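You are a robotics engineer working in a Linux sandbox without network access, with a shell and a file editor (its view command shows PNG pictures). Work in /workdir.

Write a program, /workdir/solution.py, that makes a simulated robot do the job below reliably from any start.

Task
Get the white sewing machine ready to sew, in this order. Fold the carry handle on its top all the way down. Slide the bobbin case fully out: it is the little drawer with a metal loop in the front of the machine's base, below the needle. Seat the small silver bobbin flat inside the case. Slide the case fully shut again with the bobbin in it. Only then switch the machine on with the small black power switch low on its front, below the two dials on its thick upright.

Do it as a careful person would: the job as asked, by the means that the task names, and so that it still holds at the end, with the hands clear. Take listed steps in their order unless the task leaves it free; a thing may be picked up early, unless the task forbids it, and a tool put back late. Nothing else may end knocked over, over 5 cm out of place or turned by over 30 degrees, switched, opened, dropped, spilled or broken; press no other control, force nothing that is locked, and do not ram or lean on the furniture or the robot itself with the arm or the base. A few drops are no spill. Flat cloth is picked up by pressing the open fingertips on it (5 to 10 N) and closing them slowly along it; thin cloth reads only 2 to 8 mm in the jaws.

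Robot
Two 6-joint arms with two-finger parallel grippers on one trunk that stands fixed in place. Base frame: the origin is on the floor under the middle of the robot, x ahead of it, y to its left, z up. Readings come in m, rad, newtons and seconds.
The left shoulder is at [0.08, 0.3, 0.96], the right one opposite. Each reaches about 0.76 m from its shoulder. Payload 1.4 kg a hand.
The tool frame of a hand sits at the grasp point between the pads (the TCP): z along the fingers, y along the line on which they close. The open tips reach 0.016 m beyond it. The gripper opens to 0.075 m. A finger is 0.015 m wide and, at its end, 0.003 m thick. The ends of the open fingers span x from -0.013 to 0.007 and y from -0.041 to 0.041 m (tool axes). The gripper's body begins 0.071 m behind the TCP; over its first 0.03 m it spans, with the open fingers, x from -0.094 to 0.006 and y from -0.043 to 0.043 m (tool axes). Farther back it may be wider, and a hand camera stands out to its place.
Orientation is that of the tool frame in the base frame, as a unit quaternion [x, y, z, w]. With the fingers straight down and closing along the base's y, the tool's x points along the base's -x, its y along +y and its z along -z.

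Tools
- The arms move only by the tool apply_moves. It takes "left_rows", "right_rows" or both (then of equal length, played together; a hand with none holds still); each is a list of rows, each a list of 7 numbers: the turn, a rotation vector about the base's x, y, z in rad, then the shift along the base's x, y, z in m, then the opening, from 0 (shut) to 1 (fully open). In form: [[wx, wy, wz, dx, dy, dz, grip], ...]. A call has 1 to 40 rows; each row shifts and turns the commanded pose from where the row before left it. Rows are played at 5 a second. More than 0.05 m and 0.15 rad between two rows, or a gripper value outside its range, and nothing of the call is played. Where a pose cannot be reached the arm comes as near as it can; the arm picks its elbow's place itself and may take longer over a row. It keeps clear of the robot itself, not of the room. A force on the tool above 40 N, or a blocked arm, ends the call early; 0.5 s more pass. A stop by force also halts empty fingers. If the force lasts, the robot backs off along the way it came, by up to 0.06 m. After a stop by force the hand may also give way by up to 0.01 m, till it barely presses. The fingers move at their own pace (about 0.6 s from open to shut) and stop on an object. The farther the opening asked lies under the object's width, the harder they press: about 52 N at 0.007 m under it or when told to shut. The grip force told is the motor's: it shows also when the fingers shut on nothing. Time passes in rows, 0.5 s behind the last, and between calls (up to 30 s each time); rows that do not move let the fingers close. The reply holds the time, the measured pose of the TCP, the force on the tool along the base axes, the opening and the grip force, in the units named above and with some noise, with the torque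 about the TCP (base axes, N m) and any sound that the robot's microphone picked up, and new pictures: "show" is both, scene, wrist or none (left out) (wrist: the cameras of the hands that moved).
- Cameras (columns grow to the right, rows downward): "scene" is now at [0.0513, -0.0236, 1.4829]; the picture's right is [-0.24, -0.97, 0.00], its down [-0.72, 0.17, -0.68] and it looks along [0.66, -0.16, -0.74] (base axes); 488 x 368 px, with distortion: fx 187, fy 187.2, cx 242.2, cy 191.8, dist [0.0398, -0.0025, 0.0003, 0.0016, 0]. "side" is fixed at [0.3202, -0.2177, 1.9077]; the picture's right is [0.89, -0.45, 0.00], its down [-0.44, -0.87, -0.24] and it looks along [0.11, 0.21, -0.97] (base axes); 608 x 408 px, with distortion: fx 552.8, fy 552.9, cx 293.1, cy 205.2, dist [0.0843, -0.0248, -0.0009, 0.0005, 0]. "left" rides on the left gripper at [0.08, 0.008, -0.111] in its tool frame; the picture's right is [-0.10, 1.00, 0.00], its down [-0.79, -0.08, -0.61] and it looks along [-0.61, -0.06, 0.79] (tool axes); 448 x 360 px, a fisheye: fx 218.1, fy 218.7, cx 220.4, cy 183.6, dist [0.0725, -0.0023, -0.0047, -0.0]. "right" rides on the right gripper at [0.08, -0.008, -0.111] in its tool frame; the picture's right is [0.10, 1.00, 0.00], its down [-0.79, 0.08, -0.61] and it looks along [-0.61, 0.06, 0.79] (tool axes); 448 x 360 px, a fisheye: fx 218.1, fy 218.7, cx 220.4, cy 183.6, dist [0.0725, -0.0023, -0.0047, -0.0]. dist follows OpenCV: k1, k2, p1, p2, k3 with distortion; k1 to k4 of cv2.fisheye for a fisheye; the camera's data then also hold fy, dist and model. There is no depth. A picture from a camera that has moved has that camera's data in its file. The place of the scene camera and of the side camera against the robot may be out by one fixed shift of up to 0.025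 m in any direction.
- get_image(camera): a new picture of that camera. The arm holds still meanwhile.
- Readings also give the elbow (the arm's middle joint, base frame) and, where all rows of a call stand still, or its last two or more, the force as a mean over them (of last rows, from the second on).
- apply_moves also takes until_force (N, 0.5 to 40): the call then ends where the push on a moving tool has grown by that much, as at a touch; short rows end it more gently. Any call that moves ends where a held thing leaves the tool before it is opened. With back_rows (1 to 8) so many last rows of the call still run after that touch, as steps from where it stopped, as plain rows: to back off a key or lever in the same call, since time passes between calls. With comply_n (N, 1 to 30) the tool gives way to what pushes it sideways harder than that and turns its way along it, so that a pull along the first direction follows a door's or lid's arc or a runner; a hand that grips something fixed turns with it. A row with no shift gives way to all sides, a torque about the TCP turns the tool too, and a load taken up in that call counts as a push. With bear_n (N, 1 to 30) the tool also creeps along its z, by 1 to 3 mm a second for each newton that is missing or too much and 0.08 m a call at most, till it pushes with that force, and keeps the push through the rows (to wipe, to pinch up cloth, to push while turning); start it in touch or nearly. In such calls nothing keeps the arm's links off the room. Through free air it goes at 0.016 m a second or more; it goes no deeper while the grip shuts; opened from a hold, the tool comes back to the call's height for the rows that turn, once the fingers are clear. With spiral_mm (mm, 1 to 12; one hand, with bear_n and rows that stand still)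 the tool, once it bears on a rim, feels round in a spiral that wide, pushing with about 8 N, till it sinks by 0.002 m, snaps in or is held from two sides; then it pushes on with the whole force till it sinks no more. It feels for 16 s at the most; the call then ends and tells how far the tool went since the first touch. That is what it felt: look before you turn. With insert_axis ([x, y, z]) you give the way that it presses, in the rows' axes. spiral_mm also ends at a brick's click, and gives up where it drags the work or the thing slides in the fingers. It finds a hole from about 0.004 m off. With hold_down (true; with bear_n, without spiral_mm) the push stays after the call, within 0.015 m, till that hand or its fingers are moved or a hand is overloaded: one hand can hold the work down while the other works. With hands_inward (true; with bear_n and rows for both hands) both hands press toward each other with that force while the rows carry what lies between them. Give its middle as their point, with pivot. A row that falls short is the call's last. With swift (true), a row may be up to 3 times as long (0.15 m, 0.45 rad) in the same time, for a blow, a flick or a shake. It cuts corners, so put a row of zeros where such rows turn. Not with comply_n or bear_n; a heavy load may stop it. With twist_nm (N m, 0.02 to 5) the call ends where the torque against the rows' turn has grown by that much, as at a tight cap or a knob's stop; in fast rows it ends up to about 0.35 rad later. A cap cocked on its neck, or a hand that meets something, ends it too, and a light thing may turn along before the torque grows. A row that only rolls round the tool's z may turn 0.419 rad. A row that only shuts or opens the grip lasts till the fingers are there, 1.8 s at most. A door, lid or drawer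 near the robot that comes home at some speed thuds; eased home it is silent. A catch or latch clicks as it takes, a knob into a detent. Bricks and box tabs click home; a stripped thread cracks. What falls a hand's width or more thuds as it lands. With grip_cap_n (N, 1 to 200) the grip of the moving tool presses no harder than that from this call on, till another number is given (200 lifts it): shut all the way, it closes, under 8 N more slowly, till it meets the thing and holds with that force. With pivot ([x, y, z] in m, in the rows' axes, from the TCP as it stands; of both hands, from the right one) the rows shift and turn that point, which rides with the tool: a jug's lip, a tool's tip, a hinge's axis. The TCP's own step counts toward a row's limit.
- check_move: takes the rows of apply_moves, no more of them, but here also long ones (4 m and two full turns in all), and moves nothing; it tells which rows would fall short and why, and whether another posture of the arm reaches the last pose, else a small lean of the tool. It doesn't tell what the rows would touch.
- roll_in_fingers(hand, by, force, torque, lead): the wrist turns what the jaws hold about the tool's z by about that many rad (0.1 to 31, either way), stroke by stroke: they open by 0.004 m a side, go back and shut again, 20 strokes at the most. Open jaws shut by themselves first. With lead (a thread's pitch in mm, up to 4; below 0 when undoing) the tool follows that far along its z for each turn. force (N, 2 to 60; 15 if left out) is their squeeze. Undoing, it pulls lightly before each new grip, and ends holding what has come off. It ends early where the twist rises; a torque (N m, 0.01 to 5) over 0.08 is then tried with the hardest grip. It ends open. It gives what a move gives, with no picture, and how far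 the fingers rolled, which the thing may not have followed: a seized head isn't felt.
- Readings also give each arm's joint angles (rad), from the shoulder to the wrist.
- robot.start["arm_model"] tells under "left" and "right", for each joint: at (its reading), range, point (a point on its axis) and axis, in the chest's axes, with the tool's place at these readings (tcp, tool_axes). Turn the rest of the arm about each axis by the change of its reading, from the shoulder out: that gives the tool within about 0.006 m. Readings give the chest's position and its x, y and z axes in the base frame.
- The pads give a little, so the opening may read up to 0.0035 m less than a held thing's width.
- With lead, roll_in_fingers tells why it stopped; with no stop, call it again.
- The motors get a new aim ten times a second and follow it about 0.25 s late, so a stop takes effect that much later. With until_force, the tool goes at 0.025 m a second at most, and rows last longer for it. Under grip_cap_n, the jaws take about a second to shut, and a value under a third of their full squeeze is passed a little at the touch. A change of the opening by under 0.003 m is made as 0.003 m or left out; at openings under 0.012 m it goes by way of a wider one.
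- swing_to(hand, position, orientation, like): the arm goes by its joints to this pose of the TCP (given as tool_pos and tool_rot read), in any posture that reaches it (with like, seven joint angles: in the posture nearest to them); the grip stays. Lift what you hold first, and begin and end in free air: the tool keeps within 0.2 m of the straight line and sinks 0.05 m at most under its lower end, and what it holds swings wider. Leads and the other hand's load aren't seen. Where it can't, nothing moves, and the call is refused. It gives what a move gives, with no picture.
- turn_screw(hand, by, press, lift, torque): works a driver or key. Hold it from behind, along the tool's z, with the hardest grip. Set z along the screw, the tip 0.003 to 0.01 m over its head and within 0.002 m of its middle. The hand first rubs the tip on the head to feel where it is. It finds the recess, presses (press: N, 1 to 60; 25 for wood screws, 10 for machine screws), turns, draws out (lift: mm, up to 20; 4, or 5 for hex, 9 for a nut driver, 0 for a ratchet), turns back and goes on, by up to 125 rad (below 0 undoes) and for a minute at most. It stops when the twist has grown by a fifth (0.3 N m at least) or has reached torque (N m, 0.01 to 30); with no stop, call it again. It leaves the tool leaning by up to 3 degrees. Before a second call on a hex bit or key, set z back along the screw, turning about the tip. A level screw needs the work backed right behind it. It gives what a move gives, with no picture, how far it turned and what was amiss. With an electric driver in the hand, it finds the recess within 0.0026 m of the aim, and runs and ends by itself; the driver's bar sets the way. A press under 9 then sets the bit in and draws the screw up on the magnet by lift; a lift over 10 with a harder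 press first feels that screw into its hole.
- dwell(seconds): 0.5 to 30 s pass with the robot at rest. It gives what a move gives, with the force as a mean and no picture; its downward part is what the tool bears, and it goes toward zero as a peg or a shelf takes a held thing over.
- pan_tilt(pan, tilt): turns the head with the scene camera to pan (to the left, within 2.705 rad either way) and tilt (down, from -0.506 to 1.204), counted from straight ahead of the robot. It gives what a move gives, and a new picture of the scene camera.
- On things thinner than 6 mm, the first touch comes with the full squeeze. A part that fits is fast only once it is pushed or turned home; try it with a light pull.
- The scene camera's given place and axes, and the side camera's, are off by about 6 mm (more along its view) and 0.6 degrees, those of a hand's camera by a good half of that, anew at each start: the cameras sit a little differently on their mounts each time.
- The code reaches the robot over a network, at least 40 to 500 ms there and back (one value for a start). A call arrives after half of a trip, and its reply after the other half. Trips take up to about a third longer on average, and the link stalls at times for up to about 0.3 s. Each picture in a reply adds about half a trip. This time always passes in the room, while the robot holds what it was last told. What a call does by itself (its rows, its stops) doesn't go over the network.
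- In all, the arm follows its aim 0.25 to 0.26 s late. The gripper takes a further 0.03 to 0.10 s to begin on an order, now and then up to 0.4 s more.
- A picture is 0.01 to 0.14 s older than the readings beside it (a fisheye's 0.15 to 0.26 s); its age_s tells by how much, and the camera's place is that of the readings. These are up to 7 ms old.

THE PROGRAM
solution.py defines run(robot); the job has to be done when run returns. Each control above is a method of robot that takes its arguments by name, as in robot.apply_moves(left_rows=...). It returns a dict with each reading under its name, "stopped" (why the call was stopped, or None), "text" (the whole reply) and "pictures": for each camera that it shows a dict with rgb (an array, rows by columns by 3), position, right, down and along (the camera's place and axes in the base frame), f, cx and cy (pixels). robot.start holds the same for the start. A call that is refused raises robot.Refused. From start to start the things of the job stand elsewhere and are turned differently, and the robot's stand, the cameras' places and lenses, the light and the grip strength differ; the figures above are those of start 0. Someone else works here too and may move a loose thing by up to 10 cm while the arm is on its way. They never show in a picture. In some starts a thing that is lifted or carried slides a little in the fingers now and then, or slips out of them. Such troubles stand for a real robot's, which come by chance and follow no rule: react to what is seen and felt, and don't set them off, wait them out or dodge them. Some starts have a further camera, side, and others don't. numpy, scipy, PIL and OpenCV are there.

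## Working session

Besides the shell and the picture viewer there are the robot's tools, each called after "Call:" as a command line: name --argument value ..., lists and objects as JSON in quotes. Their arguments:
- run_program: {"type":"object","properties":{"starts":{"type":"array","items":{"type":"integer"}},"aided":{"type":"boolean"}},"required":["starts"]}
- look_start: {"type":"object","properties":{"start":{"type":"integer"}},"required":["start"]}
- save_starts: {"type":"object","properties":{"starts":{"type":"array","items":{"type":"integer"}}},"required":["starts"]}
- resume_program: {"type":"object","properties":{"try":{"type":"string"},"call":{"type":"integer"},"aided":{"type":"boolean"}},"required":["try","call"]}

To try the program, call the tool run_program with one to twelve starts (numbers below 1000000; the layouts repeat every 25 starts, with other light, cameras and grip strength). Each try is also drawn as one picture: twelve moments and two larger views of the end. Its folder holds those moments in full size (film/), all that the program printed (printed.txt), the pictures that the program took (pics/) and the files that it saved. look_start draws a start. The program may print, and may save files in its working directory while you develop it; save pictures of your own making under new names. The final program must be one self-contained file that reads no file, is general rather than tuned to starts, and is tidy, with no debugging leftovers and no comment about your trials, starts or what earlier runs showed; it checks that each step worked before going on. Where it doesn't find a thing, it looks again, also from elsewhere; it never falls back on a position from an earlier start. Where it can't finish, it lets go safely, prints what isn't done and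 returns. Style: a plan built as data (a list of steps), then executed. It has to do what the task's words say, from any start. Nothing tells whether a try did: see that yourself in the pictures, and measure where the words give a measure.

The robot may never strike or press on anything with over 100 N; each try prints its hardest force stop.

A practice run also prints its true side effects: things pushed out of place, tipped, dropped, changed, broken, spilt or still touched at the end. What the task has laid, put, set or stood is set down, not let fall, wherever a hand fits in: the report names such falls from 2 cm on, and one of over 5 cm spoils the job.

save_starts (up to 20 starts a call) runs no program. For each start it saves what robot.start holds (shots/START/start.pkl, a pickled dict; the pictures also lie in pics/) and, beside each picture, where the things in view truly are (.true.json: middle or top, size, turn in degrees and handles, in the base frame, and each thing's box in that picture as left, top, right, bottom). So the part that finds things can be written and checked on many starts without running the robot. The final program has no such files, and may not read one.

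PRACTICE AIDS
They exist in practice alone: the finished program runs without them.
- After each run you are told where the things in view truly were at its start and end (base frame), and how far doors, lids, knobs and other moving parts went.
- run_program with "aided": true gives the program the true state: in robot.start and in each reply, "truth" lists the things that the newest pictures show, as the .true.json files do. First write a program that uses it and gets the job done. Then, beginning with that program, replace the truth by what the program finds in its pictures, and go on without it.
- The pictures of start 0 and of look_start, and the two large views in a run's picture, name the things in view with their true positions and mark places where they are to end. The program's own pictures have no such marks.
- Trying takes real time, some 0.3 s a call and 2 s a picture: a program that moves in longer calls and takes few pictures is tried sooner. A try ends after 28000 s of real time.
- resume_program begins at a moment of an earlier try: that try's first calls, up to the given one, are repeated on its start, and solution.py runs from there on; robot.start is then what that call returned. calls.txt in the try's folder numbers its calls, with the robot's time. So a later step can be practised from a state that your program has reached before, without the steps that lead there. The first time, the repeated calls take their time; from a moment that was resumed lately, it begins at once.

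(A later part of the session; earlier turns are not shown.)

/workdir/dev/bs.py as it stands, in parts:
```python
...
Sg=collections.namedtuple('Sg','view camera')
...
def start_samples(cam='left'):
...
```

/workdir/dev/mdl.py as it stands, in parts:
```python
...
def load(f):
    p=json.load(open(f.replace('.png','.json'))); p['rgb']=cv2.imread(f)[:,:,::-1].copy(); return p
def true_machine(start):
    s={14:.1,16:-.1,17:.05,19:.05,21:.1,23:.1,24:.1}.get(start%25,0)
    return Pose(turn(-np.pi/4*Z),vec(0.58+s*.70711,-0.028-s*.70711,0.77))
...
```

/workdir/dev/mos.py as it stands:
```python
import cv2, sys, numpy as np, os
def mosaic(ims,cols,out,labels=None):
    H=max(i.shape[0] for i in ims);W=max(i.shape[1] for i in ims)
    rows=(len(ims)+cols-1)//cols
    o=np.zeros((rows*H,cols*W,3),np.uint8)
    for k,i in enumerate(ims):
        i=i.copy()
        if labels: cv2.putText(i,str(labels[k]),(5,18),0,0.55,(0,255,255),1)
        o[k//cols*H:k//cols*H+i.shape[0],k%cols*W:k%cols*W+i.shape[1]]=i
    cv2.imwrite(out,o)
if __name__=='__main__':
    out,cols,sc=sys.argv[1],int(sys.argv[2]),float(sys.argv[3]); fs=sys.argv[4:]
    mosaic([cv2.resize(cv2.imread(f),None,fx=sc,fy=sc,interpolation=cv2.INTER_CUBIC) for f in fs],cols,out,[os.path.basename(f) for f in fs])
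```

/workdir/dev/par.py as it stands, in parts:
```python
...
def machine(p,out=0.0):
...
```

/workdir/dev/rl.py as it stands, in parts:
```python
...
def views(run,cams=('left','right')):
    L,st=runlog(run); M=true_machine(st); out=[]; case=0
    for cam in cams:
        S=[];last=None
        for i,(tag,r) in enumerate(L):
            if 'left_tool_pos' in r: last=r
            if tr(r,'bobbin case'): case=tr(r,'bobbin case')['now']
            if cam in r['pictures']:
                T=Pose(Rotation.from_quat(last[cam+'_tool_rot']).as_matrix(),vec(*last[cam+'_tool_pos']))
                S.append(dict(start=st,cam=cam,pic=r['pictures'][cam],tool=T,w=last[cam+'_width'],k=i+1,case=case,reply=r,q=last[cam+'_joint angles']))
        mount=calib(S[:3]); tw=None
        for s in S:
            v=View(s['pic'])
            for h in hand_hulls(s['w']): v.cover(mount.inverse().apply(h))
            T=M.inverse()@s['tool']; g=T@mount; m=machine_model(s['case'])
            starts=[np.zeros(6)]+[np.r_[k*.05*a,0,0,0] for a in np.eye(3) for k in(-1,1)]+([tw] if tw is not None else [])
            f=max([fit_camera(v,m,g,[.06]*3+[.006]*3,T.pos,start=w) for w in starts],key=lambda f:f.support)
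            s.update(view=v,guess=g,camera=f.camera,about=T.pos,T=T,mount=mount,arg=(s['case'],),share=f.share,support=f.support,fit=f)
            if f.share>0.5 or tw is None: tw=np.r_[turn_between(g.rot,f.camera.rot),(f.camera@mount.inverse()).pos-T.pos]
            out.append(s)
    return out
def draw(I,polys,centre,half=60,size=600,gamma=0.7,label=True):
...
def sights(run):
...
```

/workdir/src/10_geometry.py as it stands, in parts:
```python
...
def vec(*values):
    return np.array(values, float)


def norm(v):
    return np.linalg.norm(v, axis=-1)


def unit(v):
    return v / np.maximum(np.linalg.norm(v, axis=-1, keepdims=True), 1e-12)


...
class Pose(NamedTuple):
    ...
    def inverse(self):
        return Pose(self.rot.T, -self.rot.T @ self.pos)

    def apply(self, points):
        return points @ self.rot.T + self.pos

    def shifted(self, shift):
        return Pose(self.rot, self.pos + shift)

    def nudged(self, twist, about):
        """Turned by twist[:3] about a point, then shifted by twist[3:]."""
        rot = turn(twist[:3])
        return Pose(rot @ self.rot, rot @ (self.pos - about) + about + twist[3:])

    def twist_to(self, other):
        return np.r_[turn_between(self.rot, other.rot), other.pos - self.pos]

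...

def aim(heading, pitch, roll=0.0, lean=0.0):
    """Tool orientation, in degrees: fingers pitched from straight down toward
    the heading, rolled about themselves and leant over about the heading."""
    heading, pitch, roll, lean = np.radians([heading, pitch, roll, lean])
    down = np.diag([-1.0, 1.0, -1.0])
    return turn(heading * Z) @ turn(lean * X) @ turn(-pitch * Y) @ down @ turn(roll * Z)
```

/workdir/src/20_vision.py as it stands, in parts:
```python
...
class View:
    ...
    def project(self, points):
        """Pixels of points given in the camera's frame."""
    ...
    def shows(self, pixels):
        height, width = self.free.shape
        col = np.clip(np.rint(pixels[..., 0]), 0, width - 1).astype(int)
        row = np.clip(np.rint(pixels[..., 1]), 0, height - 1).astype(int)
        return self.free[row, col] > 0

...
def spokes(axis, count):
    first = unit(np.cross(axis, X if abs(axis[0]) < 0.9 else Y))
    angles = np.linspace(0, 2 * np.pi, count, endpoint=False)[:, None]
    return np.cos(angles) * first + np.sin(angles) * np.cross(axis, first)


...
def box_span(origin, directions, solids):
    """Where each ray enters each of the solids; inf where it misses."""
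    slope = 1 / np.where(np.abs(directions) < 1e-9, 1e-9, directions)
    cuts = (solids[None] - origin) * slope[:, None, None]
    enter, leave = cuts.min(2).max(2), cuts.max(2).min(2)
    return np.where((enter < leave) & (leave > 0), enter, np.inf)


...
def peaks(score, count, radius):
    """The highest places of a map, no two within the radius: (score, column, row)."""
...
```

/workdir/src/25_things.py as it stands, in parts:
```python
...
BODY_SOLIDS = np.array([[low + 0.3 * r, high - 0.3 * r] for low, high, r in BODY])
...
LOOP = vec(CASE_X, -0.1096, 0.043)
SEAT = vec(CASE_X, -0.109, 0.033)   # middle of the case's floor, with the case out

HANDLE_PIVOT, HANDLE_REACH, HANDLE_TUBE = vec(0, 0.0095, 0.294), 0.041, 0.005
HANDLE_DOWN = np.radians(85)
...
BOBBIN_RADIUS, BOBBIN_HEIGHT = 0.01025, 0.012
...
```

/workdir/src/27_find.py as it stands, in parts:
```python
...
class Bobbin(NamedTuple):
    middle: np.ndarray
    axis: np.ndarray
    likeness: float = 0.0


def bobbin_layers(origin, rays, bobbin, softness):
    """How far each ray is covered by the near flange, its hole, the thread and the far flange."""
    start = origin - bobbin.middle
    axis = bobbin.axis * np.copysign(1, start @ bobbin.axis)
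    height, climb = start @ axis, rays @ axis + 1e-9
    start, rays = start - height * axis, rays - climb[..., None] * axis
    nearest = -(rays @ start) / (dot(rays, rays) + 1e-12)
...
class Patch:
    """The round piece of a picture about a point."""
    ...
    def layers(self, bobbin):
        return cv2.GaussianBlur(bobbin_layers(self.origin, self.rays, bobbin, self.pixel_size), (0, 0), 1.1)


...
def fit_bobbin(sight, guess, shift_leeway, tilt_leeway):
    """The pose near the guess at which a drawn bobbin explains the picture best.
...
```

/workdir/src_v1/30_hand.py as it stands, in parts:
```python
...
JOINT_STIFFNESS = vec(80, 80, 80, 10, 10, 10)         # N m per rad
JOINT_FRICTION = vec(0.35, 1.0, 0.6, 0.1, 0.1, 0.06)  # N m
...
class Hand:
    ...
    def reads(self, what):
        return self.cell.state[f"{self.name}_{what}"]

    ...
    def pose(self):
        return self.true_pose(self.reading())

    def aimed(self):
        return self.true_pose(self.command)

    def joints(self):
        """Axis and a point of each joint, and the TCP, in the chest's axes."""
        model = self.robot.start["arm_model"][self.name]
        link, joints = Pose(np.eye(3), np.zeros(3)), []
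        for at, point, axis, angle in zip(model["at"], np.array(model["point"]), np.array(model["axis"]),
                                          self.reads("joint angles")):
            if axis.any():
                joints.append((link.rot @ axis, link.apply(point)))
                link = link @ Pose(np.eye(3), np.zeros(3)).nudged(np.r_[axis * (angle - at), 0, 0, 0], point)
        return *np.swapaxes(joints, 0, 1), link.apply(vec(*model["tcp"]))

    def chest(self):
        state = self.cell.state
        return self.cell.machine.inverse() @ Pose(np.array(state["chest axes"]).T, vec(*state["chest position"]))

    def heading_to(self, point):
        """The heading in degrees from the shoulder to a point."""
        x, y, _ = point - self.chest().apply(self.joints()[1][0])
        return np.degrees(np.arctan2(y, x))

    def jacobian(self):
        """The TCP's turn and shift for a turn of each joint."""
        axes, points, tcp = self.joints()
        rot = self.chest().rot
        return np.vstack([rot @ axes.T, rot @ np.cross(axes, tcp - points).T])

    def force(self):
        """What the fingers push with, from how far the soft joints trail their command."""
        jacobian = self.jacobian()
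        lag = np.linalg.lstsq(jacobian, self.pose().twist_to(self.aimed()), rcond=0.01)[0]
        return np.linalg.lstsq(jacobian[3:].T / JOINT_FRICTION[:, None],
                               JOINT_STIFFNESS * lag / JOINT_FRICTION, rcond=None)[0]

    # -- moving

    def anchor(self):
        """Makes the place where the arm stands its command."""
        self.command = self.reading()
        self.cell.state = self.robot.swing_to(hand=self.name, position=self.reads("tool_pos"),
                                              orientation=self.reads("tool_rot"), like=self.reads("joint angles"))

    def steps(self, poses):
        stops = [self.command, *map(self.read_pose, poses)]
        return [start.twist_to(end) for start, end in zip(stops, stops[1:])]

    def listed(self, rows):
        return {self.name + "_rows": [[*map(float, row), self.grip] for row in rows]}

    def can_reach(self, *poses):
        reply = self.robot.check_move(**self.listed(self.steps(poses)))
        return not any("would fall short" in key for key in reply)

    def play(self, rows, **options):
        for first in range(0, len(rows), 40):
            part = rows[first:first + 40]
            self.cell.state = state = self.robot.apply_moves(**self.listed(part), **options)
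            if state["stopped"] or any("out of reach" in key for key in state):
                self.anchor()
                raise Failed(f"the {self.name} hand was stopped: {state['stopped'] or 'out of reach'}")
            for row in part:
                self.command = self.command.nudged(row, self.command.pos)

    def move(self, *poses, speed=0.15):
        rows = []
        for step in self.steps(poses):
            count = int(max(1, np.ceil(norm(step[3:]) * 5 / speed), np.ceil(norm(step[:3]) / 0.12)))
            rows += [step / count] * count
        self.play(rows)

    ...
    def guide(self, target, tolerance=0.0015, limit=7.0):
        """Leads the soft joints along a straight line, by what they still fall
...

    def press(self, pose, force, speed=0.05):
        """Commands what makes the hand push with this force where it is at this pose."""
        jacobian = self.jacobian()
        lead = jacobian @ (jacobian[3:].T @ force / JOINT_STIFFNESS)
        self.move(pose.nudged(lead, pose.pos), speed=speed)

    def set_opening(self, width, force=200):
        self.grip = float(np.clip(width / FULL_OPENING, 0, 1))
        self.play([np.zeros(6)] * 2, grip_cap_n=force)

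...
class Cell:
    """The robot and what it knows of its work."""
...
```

```bash
cd /workdir && python3 - <<'EOF'
s=open('src/30_hand.py').read()
a=s.index('    def joints(self):'); b=s.index('    # -- moving')
s=s[:a]+'''    def chest(self):
        state = self.cell.state
        return self.cell.machine.inverse() @ Pose(np.array(state["chest axes"]).T, vec(*state["chest position"]))

    def joints(self, change):
        """Axes and points of the joints and the TCP's pose by the arm's model, after a change of the joints."""
        model = self.robot.start["arm_model"][self.name]
        moving = np.any(model["axis"], axis=1)
        angles = np.subtract(self.reads("joint angles"), model["at"])[moving] + change
        link, axes, points = self.chest(), [], []
        for axis, point, angle in zip(np.array(model["axis"])[moving], np.array(model["point"])[moving], angles):
            axes.append(link.rot @ axis)
            points.append(link.apply(point))
            link = link @ ORIGIN.nudged(np.r_[axis * angle, 0, 0, 0], point)
        return np.array(axes), np.array(points), link @ ORIGIN.shifted(model["tcp"])

    def heading_to(self, point):
        """The heading in degrees from the shoulder to a point."""
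        x, y, _ = point - self.joints(0)[1][0]
        return np.degrees(np.arctan2(y, x))

    def jacobian(self, change=0):
        """The TCP's turn and shift for a turn of each joint."""
        axes, points, tool = self.joints(change)
        return np.vstack([axes.T, np.cross(axes, tool.pos - points).T])

    def pose_after(self, change):
        here = self.pose()
        return here.nudged(self.joints(0)[2].twist_to(self.joints(change)[2]), here.pos)

    def change_for(self, pose):
        """The change of the joints that brings the hand to a pose nearby."""
        change = np.zeros(len(JOINT_STIFFNESS))
        for _ in range(3):
            change += np.linalg.lstsq(self.jacobian(change), self.pose_after(change).twist_to(pose), rcond=0.01)[0]
        return change

    def force(self):
        """What the fingers push with, from how far the soft joints trail their command."""
        torque = JOINT_STIFFNESS * self.change_for(self.aimed())
        return np.linalg.lstsq((self.jacobian()[3:] / JOINT_FRICTION).T, torque / JOINT_FRICTION, rcond=None)[0]

'''+s[b:]
a=s.index('    def press(self'); b=s.index('    def set_opening')
s=s[:a]+'''    def touch_down(self, target):
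        """Lowers the hand onto a pose until it is felt to rest, which may be a little higher or lower."""
        self.guide(target.shifted(0.008 * Z))
        height, lag = self.pose().pos[2], 0.0
        while lag < 0.005 and height > target.pos[2] - 0.01:
            aside = (target.pos - self.pose().pos) * (1, 1, 0) if lag < 0.002 else 0
            self.move(self.aimed().shifted(aside - 0.004 * Z), speed=0.03)
            lag = max(lag + 0.004 - height + self.pose().pos[2], 0.0)
            height = self.pose().pos[2]

    def press(self, pose, force, at=np.zeros(3), speed=0.05):
        """Commands what makes the hand, at this pose, push with this force at a point of the tool."""
        change = self.change_for(pose)
        torque = self.jacobian(change).T @ np.r_[np.cross(pose.rot @ at, force), force]
        self.move(self.pose_after(change + torque / JOINT_STIFFNESS), speed=speed)

'''+s[b:]
open('src/30_hand.py','w').write(s)
s=open('src/10_geometry.py').read()
s=s.replace('''def aim(heading''','''ORIGIN = Pose(np.eye(3), np.zeros(3))


def aim(heading''')
open('src/10_geometry.py','w').write(s)
EOF
cat > dev/t23.py <<'EOF'
from rl import *
exec(open('/workdir/src/30_hand.py').read())
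L=pickle.load(open('/workdir/runs/012_start2/log.pkl','rb')); S={s['k']:s for s in pickle.load(open('/workdir/runs/012_start2/sights.pkl','rb'))}
class R: start=L[0][1]
c=Cell(R); c.machine=true_machine(2)
cmd={}
for i,(tag,r) in enumerate(L[1:],2):
    n,k=tag
    if 'left_tool_pos' in r: c.state=r
    if n=='swing_to': getattr(c,k['hand']).command=Pose(Rotation.from_quat(k['orientation']).as_matrix(),vec(*k['position']))
    if n=='apply_moves':
        for h in(c.left,c.right):
            for row in k.get(h.name+'_rows',[]): h.command=h.command.nudged(np.array(row[:6]),h.command.pos)
            if h.name+'_rows' in k and (96<i<130 or 198<i<226): print(i,h.name,(h.pose().pos*1000).round(1),'cmd',(h.aimed().pos*1000).round(1),'F',h.force().round(1),'lag',(JOINT_STIFFNESS*h.change_for(h.aimed())).round(2))
EOF
python3 dev/t23.py
```

```text
97 left [-442.1  -62.5   70.7] cmd [-443.3  -63.1   68.5] F [ 0.2  0.1 -2.3] lag [-0.37  0.71  0.31 -0.04 -0.07 -0.09]
99 left [-441.8  -64.1   42.7] cmd [-443.3  -65.4   40.2] F [ 0.3  0.  -3.6] lag [-0.13  0.75  0.47 -0.07 -0.07 -0.09]
100 left [-443.4  -66.4   40.3] cmd [-444.8  -66.6   37.7] F [ 0.3  0.3 -4.4] lag [-0.47  0.65  0.6  -0.11 -0.07 -0.14]
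102 left [-443.6  -66.3   32.8] cmd [-444.8  -66.3   30.3] F [ 0.4  0.4 -4.7] lag [-0.5   0.59  0.62 -0.13 -0.07 -0.15]
103 left [-442.7  -65.4   25.8] cmd [-444.5  -65.7   23. ] F [ 0.4  0.3 -5.4] lag [-0.51  0.63  0.72 -0.13 -0.07 -0.14]
104 left [-443.4  -65.3   18.3] cmd [-445.   -65.6   15.4] F [ 0.5  0.2 -5.8] lag [-0.48  0.75  0.71 -0.15 -0.06 -0.1 ]
106 left [-444.2  -65.9   16.9] cmd [-445.   -65.6   15.4] F [ 0.2  0.2 -2.4] lag [-0.34  0.53  0.23 -0.07 -0.02 -0.05]
108 left [-446.3  -67.4   64.8] cmd [-444.2  -65.9   66.9] F [-0.1  0.2  2.5] lag [-0.34 -0.48 -0.46  0.02 -0.02 -0.02]
111 left [-191.5 -127.6   98. ] cmd [-190.7 -125.6   95.8] F [ 0.   0.4 -0. ] lag [-0.24  0.85 -0.54  0.02  0.03 -0.07]
113 left [-147.5 -106.1   76. ] cmd [-143.7 -103.2   74.2] F [0.3 0.6 0.1] lag [-0.35  1.04 -0.97 -0.06  0.02 -0.11]
115 left [-140.1 -104.2   75.6] cmd [-139.7 -101.4   72.2] F [ 0.5  0.6 -1.3] lag [-0.44  0.72 -0.08 -0.05  0.   -0.06]
116 left [-141.1 -103.4   75.3] cmd [-143.1 -101.5   70.7] F [ 0.8  0.5 -2.5] lag [-0.33  0.43  0.75 -0.08  0.   -0.02]
117 left [-144.5 -103.4   71.7] cmd [-145.5 -102.3   69.5] F [ 0.4  0.2 -1.3] lag [-0.25  0.23  0.3  -0.03 -0.02  0.01]
118 left [-144.1 -104.2   71.9] cmd [-144.5 -103.2   71.8] F [ 0.2  0.1 -0.6] lag [-0.25 -0.13  0.24 -0.02 -0.01  0.03]
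120 left [-141.3 -103.1   71.8] cmd [-144.2 -101.5   64.1] F [ 1.6  0.7 -4.5] lag [-0.39  0.63  1.46 -0.18 -0.04 -0.02]
121 left [-143.8 -100.4   56.1] cmd [-146.4  -99.4   48.6] F [ 1.5  0.6 -4.2] lag [-0.26  0.71  1.28 -0.18 -0.04 -0.06]
123 left [-144.3  -99.8   49. ] cmd [-146.2  -99.6   42.8] F [ 0.8  0.3 -2.4] lag [-0.08  0.95  0.39 -0.07 -0.03 -0.04]
124 left [-144.5 -101.2   48.4] cmd [-145.4 -100.8   38.2] F [ 1.1  0.4 -3.1] lag [-0.19  2.05 -0.19 -0.09 -0.06 -0.05]
125 left [-143.6 -100.2   48.3] cmd [-144.4 -100.6   34.2] F [ 2.   0.5 -5.1] lag [-0.06  2.56  0.33 -0.22 -0.05 -0.03]
126 left [-143.2 -101.5   47.9] cmd [-144.3 -101.3   30.3] F [ 2.8  0.8 -7. ] lag [-0.19  3.05  0.7  -0.32 -0.06 -0.02]
127 left [-142.  -100.1   46.9] cmd [-144.6 -100.8   26.8] F [ 3.3  0.8 -8.4] lag [-0.19  3.23  1.17 -0.37 -0.1  -0.01]
129 left [-140.1  -99.8   46.4] cmd [-144.6 -100.8   26.8] F [ 2.7  0.6 -7.7] lag [-0.3   3.12  0.97 -0.24 -0.16 -0.  ]
199 right [138.8 -74.3  85.4] cmd [137.3 -74.4  79.1] F [ 1.3  2.4 -1. ] lag [ 0.43  0.67 -0.06  0.07  0.11  0.03]
200 right [146.4 -78.8  84.9] cmd [150.3 -79.9  87.9] F [ 0.8  0.3 -0.1] lag [-0.35 -0.22 -0.23 -0.02  0.07  0.03]
202 right [147.1 -76.6  86.6] cmd [157.7 -81.7  88.5] F [ 1.7 -0.3  0.1] lag [-1.06  0.09 -0.38 -0.03  0.23 -0.05]
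204 right [147.7 -76.9  86. ] cmd [164.2 -84.3  90.3] F [ 3.4  0.8 -0.1] lag [-1.39  0.22 -0.69 -0.11  0.45 -0.04]
206 right [148.3 -76.4  85.9] cmd [170.5 -87.1  92.2] F [4.2 0.4 0. ] lag [-1.89  0.06 -0.74 -0.14  0.61 -0.06]
208 right [148.6 -76.3  85.8] cmd [176.8 -89.8  93.7] F [ 5.7  1.2 -0.3] lag [-2.42  0.14 -1.11 -0.17  0.76 -0.04]
210 right [149.3 -76.6  86.6] cmd [182.7 -92.6  95.5] F [ 7.2  2.1 -0.6] lag [-2.88  0.2  -1.48 -0.15  0.89 -0.05]
212 right [149.7 -76.2  86.8] cmd [189.1 -95.6  97.5] F [ 8.8  2.9 -1. ] lag [-3.3   0.11 -1.68 -0.16  1.11 -0.04]
214 right [150.3 -75.7  87.6] cmd [195.3 -98.5  98.8] F [10.   3.2 -1.1] lag [-3.87  0.25 -1.98 -0.16  1.23 -0.08]
216 right [151.7 -75.9  87.3] cmd [ 201.6 -101.4  100.6] F [11.2  3.7 -1.2] lag [-4.32  0.31 -2.28 -0.21  1.35 -0.06]
218 right [158.1 -75.8  90.3] cmd [ 208.7 -104.3  102.6] F [11.   2.6 -1.1] lag [-4.38  0.12 -1.88 -0.19  1.46 -0.03]
220 right [160.9 -75.8  91.2] cmd [ 214.6 -104.8  102.6] F [12.5  4.6 -1.7] lag [-4.73  0.56 -2.58 -0.16  1.45 -0.03]
222 right [161.4 -75.7  91. ] cmd [ 217.7 -104.9  102.7] F [14.1  6.7 -2.3] lag [-4.8   0.88 -3.09 -0.16  1.55 -0.05]
224 right [162.3 -75.2  90.8] cmd [ 224.2 -107.2  104.6] F [16.4  8.8 -3.1] lag [-5.11  0.64 -3.56 -0.08  1.75 -0.07]
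```

```bash
cd /workdir && python3 - <<'EOF'
s=open('src/30_hand.py').read()
a=s.index('    def touch_down(self'); b=s.index('    def press(self')
s=s[:a]+'''    def touch_down(self, target):
        """Lowers the hand onto a pose till it is felt to rest, which may be a little higher or lower."""
        stalled = 0.0
        while True:
            miss = self.pose().twist_to(target)
            height = -miss[5]
            if height < -0.01 or stalled > (0.005 if height < 0.008 else 0.02):
                return
            step = np.clip(height - 0.006, 0.004, 0.008)
            self.move(self.aimed().nudged(np.r_[0.7 * miss[:5], -step], self.aimed().pos), speed=0.04)
            sunk = height + target.pos[2] - self.pose().pos[2]
            stalled = stalled + step - sunk if sunk < 0.6 * step else 0.0

'''+s[b:]
open('src/30_hand.py','w').write(s)
s=open('src/27_find.py').read()
s=s.replace('''    likeness: float = 0.0

''','''    likeness: float = 0.0

    def carried(self, pose):
        return Bobbin(pose.apply(self.middle), pose.rot @ self.axis, self.likeness)

    def tilt(self):
        return np.degrees(np.arccos(min(abs(self.axis[2]), 1.0)))

''')
s+='''

def in_case(point):
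    return bool(np.all(np.abs(point - SEAT) < CASE_INSIDE))


def spot_bobbin(sight):
    """The bobbin wherever the picture shows it, on the table or in the open case; else None."""
    view, camera = sight.view, sight.camera
    red = cv2.GaussianBlur(view.shades[..., 0], (0, 0), 1.5) - cv2.GaussianBlur(view.shades[..., 0], (0, 0), 8)
    rays = (view.rays(np.moveaxis(np.indices(red.shape)[::-1], 0, -1)) @ camera.rot.T).reshape(*red.shape, 3)
    fits = []
    for _, col, row in peaks(red * view.free * (rays[..., 2] < -0.25), 4, 15):
        ray = rays[row, col]
        cased, loose = (camera.pos + ray * (floor + BOBBIN_HEIGHT / 2 - camera.pos[2]) / ray[2]
                        for floor in (SEAT[2], 0))
        place = cased if in_case(cased) else loose
        if norm(place - camera.pos) < 0.45 and box_span(camera.pos, place[None] - camera.pos, BODY_SOLIDS).min() > 1:
            fits.append(fit_bobbin(sight, Bobbin(place, Z), vec(0.008, 0.008, 0.004), 0.2))
    return max(fits, key=lambda fit: fit.likeness, default=None), fits
'''
open('src/27_find.py','w').write(s)
s=open('src/25_things.py').read()
s=s.replace('''with the case out
''','''with the case out
CASE_INSIDE = vec(0.018, 0.027, 0.025)   # its room about that point
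''')
open('src/25_things.py','w').write(s)
EOF
cat > dev/t24.py <<'EOF'
exec(open('/workdir/dev/bs.py').read())
S=[I for r in('012_start2','012_start16') for I in sights(r) if I['hand']=='left' and I['k']<150]+start_samples()
for I in S:
    t=time.time(); b,fits=spot_bobbin(Sg(I['view'],I['camera'])); t=time.time()-t
    tb=I['bobbin']; px=I['view'].project(I['camera'].inverse().apply(tb)); ray=unit(tb-I['camera'].pos)
    good=[f for f in fits if norm(np.cross(f.middle-tb,ray))<0.025]; bad=[f for f in fits if not any(f is g for g in good)]
    print(I['start'],I['k'],(tb*1000).round(),'vis' if I['view'].shows(px) else '   ','good',[round(f.likeness,2) for f in good],'bad',[(round(f.likeness,2)) for f in bad if f.likeness>0],'%.1fs'%t)
EOF
python3 dev/t24.py | sed 's/np.float64//g' | awk '{printf "%s%s",$0,(NR%2?"  ||  ":"\n")}'
```

```text
2 39 [-441.  -71.    6.]     good [] bad [(0.77), (0.81), (0.79)] 0.2s  ||  2 42 [-441.  -71.    6.]     good [] bad [(0.85), (0.74), (0.59)] 0.3s
2 44 [-441.  -71.    6.]     good [] bad [(0.73), (0.57), (0.86)] 0.6s  ||  2 48 [-441.  -71.    6.]     good [] bad [(0.73), (0.71)] 0.5s
2 54 [-441.  -71.    6.]     good [] bad [(0.95), (0.95), (0.73)] 0.7s  ||  2 56 [-441.  -71.    6.]     good [] bad [(0.74), (0.94), (0.93), (0.75)] 0.7s
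2 58 [-441.  -71.    6.]     good [] bad [(0.65), (0.78), (0.69)] 0.7s  ||  2 60 [-441.  -71.    6.]     good [] bad [(0.83), (0.86), (0.86), (0.74)] 0.7s
2 62 [-441.  -71.    6.]     good [] bad [(0.81), (0.8), (0.73)] 0.7s  ||  2 64 [-441.  -71.    6.]     good [] bad [(0.71), (0.88), (0.75)] 0.9s
2 66 [-441.  -71.    6.]     good [] bad [(0.74), (0.85)] 0.9s  ||  2 68 [-441.  -71.    6.]     good [] bad [(0.73), (0.75)] 0.8s
2 70 [-441.  -71.    6.]     good [] bad [(0.85), (0.71), (0.76)] 0.9s  ||  2 72 [-441.  -71.    6.]     good [] bad [(0.71), (0.73), (0.69)] 0.4s
2 74 [-441.  -71.    6.]     good [] bad [(0.71), (0.73)] 0.6s  ||  2 76 [-441.  -71.    6.]     good [] bad [(0.75), (0.72)] 0.7s
2 81 [-441.  -71.    6.]     good [] bad [(0.71), (0.86), (0.77)] 0.4s  ||  2 85 [-441.  -71.    6.]     good [] bad [(0.76), (0.86), (0.81)] 0.2s
2 96 [-441.  -71.    6.] vis good [(0.93)] bad [(0.75)] 0.1s  ||  2 98 [-441.  -71.    6.] vis good [(0.93), (0.93)] bad [] 0.3s
2 101 [-441.  -71.    6.] vis good [(0.9), (0.9)] bad [] 0.6s  ||  2 105 [-441.  -71.    6.] vis good [] bad [] 1.3s
2 107 [-442.  -67.    6.] vis good [] bad [(0.02)] 1.3s  ||  2 109 [-445.  -69.   53.] vis good [(0.85), (0.83), (0.85)] bad [] 0.5s
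2 112 [-186. -136.   91.] vis good [(0.8)] bad [(0.69), (0.88)] 0.3s  ||  2 114 [-142. -114.   69.] vis good [(0.82)] bad [(0.87), (0.72), (0.87)] 0.4s
2 119 [-139. -112.   64.] vis good [(0.85)] bad [(0.77), (0.84)] 0.5s  ||  2 122 [-139. -107.   49.] vis good [(0.94)] bad [(0.87), (0.74), (0.89)] 0.6s
2 128 [-136. -107.   41.] vis good [(0.95)] bad [(0.85), (0.82), (0.85)] 0.7s  ||  2 130 [-136. -106.   39.] vis good [(0.95)] bad [(0.82), (0.85), (0.86)] 0.7s
2 135 [-136. -106.   39.] vis good [(0.93)] bad [(0.87), (0.69)] 0.5s  ||  2 138 [-136. -106.   39.] vis good [(0.93)] bad [(0.79), (0.87)] 0.3s
2 142 [-136. -106.   39.] vis good [(0.94)] bad [(0.7), (0.86), (0.85)] 0.4s  ||  2 144 [-136. -106.   39.] vis good [(0.93)] bad [(0.72), (0.87)] 0.4s
2 148 [-136. -106.   39.] vis good [(0.95)] bad [(0.74)] 0.3s  ||  16 41 [-291.  -40.    6.] vis good [(0.97)] bad [] 0.1s
16 44 [-291.  -40.    6.]     good [] bad [(0.77), (0.82), (0.81), (0.9)] 0.4s  ||  16 46 [-291.  -40.    6.]     good [] bad [(0.72), (0.87), (0.77)] 0.5s
16 50 [-291.  -40.    6.]     good [] bad [(0.89), (0.75), (0.77)] 0.4s  ||  16 56 [-291.  -40.    6.]     good [] bad [(0.76), (0.81), (0.8)] 0.6s
16 58 [-291.  -40.    6.]     good [] bad [(0.76), (0.78), (0.96), (0.8)] 0.7s  ||  16 60 [-291.  -40.    6.]     good [] bad [(0.75), (0.75), (0.8)] 0.7s
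16 62 [-291.  -40.    6.]     good [] bad [(0.78), (0.75), (0.72)] 0.6s  ||  16 64 [-291.  -40.    6.]     good [] bad [(0.76), (0.97), (0.7), (0.76)] 0.7s
16 66 [-291.  -40.    6.]     good [] bad [(0.76), (0.7), (0.8)] 0.7s  ||  16 68 [-291.  -40.    6.]     good [] bad [(0.75), (0.75), (0.71)] 0.7s
16 70 [-291.  -40.    6.]     good [] bad [(0.74), (0.81), (0.77)] 0.5s  ||  16 72 [-291.  -40.    6.]     good [] bad [(0.76), (0.75), (0.81)] 0.5s
16 74 [-291.  -40.    6.]     good [] bad [(0.86), (0.77), (0.71)] 0.4s  ||  16 76 [-291.  -40.    6.]     good [] bad [(0.78), (0.88)] 0.3s
16 78 [-291.  -40.    6.]     good [] bad [(0.89), (0.72), (0.71)] 0.6s  ||  16 80 [-291.  -40.    6.]     good [] bad [(0.91), (0.77), (0.76)] 0.5s
16 85 [-291.  -40.    6.]     good [] bad [(0.7)] 0.4s  ||  16 89 [-291.  -40.    6.] vis good [(0.97)] bad [(0.69), (0.65)] 0.2s
16 96 [-291.  -40.    6.] vis good [(0.96)] bad [(0.51), (0.8)] 0.3s  ||  16 99 [-291.  -40.    6.] vis good [(0.98)] bad [(0.69), (0.85), (0.77)] 0.3s
16 101 [-291.  -40.    6.] vis good [(0.96), (0.96)] bad [(0.83), (0.8)] 0.4s  ||  16 106 [-291.  -40.    6.] vis good [(0.95), (0.96)] bad [(0.66)] 0.4s
16 108 [-291.  -40.    6.] vis good [(0.97), (0.97)] bad [(0.71)] 0.4s  ||  16 110 [-294.  -42.   51.] vis good [(0.85), (0.83)] bad [(0.49), (0.68)] 0.4s
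16 114 [-189. -135.   81.] vis good [(0.86)] bad [(0.77), (0.73), (0.81)] 0.4s  ||  16 116 [-145. -111.   74.] vis good [(0.85)] bad [(0.69), (0.92)] 0.3s
16 118 [-139. -112.   73.] vis good [(0.85)] bad [(0.69), (0.88)] 0.3s  ||  16 121 [-140. -109.   55.] vis good [(0.96)] bad [(0.7), (0.89)] 0.4s
16 124 [-139. -108.   43.] vis good [(0.96)] bad [(0.71), (0.88)] 0.5s  ||  16 126 [-139. -109.   39.] vis good [(0.98)] bad [(0.73), (0.87)] 0.5s
16 131 [-139. -109.   39.] vis good [(0.93)] bad [(0.93), (0.89), (0.9)] 0.4s  ||  16 134 [-139. -109.   39.] vis good [(0.96)] bad [(0.72), (0.83), (0.81)] 0.4s
16 138 [-139. -109.   39.] vis good [(0.96)] bad [(0.71), (0.81), (0.82)] 0.4s  ||  16 140 [-139. -109.   39.] vis good [(0.96)] bad [] 0.6s
16 143 [-139. -109.   39.] vis good [(0.96)] bad [(0.65), (0.8)] 0.5s  ||  16 149 [-138. -108.   39.] vis good [(0.96)] bad [(0.68), (0.88)] 0.6s
0 0 [-368.  -54.    6.] vis good [(0.97)] bad [] 0.1s  ||  1 0 [-280.  -57.    6.] vis good [(0.97)] bad [] 0.1s
2 0 [-441.  -71.    6.]     good [] bad [] 0.0s  ||  3 0 [-349.  -59.    6.] vis good [(0.95)] bad [] 0.2s
4 0 [-373.  -43.    6.] vis good [(0.94)] bad [] 0.1s  ||  5 0 [-361.  -57.    6.] vis good [(0.96)] bad [] 0.1s
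6 0 [-322.  -53.    6.] vis good [(0.97)] bad [] 0.1s  ||  7 0 [-308.  -50.    6.] vis good [(0.97)] bad [] 0.1s
8 0 [-276.  -71.    6.] vis good [(0.97)] bad [] 0.1s  ||  9 0 [-353.  -49.    6.] vis good [(0.98)] bad [] 0.1s
10 0 [-309.  -59.    6.] vis good [(0.97)] bad [] 0.1s  ||  11 0 [-308.  -72.    6.] vis good [(0.97)] bad [] 0.1s
12 0 [-433.  -43.    6.]     good [] bad [] 0.0s  ||  13 0 [-362.  -51.    6.] vis good [(0.95)] bad [] 0.2s
14 0 [-372.  -81.    6.] vis good [(0.95)] bad [] 0.1s  ||  15 0 [-325.  -62.    6.] vis good [(0.95)] bad [] 0.1s
16 0 [-291.  -40.    6.] vis good [(0.98)] bad [] 0.1s  ||  17 0 [-388.  -81.    6.] vis good [(0.96)] bad [] 0.1s
18 0 [-371.  -42.    6.] vis good [(0.94)] bad [] 0.1s  ||  19 0 [-337.  -44.    6.] vis good [(0.94)] bad [] 0.1s
20 0 [-389.  -54.    6.] vis good [] bad [] 0.0s  ||  21 0 [-444.  -69.    6.] vis good [(0.97)] bad [] 0.1s
22 0 [-341.  -61.    6.] vis good [(0.98)] bad [] 0.1s  ||  23 0 [-445.  -82.    6.] vis good [(0.96)] bad [] 0.1s
24 0 [-335.  -74.    6.] vis good [(0.97)] bad [] 0.1s  ||  25 0 [-368.  -54.    6.] vis good [(0.98)] bad [] 0.1s
26 0 [-280.  -57.    6.] vis good [(0.98)] bad [] 0.1s  ||  27 0 [-441.  -71.    6.]     good [] bad [] 0.0s
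28 0 [-349.  -59.    6.] vis good [(0.98)] bad [] 0.2s  ||  29 0 [-373.  -43.    6.] vis good [(0.96)] bad [] 0.1s
30 0 [-361.  -57.    6.] vis good [(0.93)] bad [] 0.1s  ||  31 0 [-322.  -53.    6.] vis good [(0.96)] bad [] 0.1s
32 0 [-308.  -50.    6.] vis good [(0.96)] bad [] 0.1s  ||  33 0 [-276.  -71.    6.] vis good [(0.97)] bad [] 0.1s
34 0 [-353.  -49.    6.] vis good [(0.98)] bad [] 0.1s  ||  35 0 [-309.  -59.    6.] vis good [(0.93)] bad [] 0.1s
36 0 [-308.  -72.    6.] vis good [(0.99), (0.98)] bad [] 0.1s  ||  37 0 [-433.  -43.    6.]     good [] bad [] 0.0s
38 0 [-362.  -51.    6.] vis good [(0.97)] bad [] 0.1s  ||  39 0 [-372.  -81.    6.] vis good [(0.97)] bad [] 0.1s
```

```bash
cd /workdir && cat > dev/t25.py <<'EOF'
exec(open('/workdir/dev/bs.py').read())
S=[I for r in('012_start2','012_start16') for I in sights(r) if I['hand']=='left' and I['k']<150 and not .019<I['w']<.02015 or 56<=I['k']<=64 and I['hand']=='left']+start_samples()
def rings(b,col):
    s=spokes(b.axis,24); s=np.r_[s,s[:1]]
    return [(b.middle+h*b.axis+BOBBIN_RADIUS*s,col) for h in(-.006,.006)]
G=[];B=[];ims=[]
for I in S:
    sg=Sg(I['view'],I['camera']); b,fits=spot_bobbin(sg)
    tb=I['bobbin']; ray=unit(tb-I['camera'].pos)
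    for f in fits:
        if f.likeness<0.6: continue
        P=Patch(sg,f.middle,0.018); l=P.layers(f)[P.used]; sh=P.shades[P.used]
        basis=np.c_[l,1-l.sum(1)]; col=np.linalg.solve(basis.T@basis+1e-3*np.eye(5),basis.T@sh); left=sh-basis@col
        row=np.r_[f.likeness,col[:,0],col[0,1],col[2,1],col[4,1],left[:,0].std(),l.sum(0)[2]]
        good=norm(np.cross(f.middle-tb,ray))<0.025
        (G if good else B).append(row)
        if not good and f.likeness>0.84 and len(ims)<24: ims.append(draw(I,rings(f,(0,255,0)),f.middle,half=32,size=200))
print('like | red: near hole thread far back | yellow: near thread back | left | threadpx')
for n,A in(('good',G),('bad',B)):
    print(n,len(A)); print(np.percentile(A,[0,5,50,95,100],axis=0).round(2))
mosaic(ims,6,'dev/a.png'); pickle.dump((G,B),open('dev/gb.pkl','wb'))
EOF
python3 dev/t25.py
```

```text
like | red: near hole thread far back | yellow: near thread back | left | threadpx
good 55
[[  0.9   -0.04   0.09   0.31  -0.01  -0.03  -0.02  -0.4    0.17   0.01   5.6 ]
 [  0.93  -0.01   0.27   0.44   0.06  -0.02   0.01  -0.14   0.2    0.01   6.74]
 [  0.96   0.08   0.67   0.63   0.13   0.03   0.1    0.07   0.46   0.02  26.67]
 [  0.98   0.21   0.82   0.88   0.19   0.07   0.18   0.25   0.55   0.04 148.78]
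 [  0.99   0.22   0.91   1.03   0.22   0.09   0.2    0.25   0.56   0.05 199.26]]
bad 107
[[  0.65  -1.11  -2.22  -0.16  -0.81  -0.66   0.08  -0.01   0.22   0.04  25.19]
 [  0.69  -1.08  -1.17  -0.12  -0.41  -0.62   0.14   0.18   0.4    0.24  38.45]
 [  0.77  -0.46   0.11  -0.02   0.04  -0.34   0.54   0.45   0.55   0.35 235.55]
 [  0.93   0.03   0.85   0.08   0.11  -0.26   1.06   0.53   0.8    0.41 450.29]
 [  0.97   0.1    3.4    0.31   0.2    0.02   1.1    0.58   0.84   0.43 483.43]]
```

View /workdir/dev/a.png

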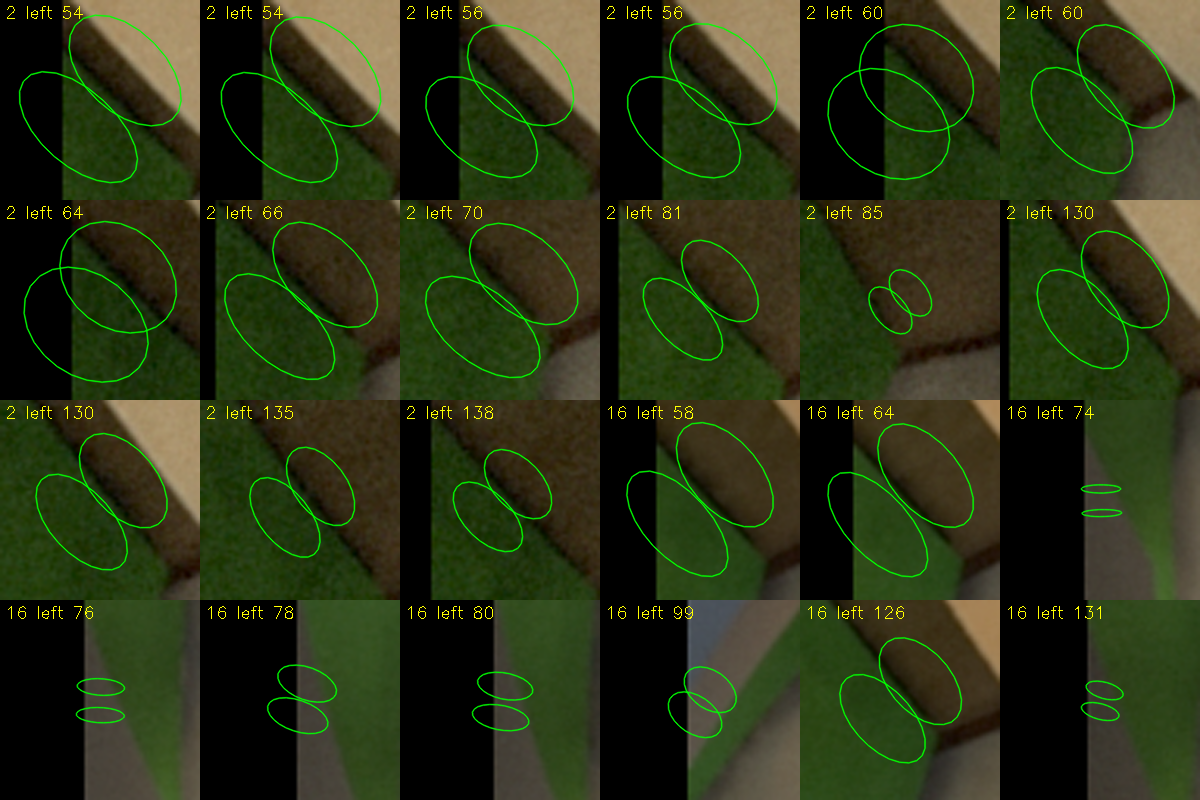

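```bash
cd /workdir && python3 - <<'EOF'
import cv2,glob,sys
sys.path.insert(0,'dev')
from mos import mosaic
ims=[cv2.imread(glob.glob(f'shots/{s}/pics/*{c}.png')[0]) for s,c in((2,'scene'),(16,'scene'),(0,'side'))]
ims.append(cv2.imread(sorted(glob.glob('runs/012_start16/pics/*left*.png'))[20]))
mosaic(ims,2,'dev/a.png')
EOF
```

```text
(no output)
```

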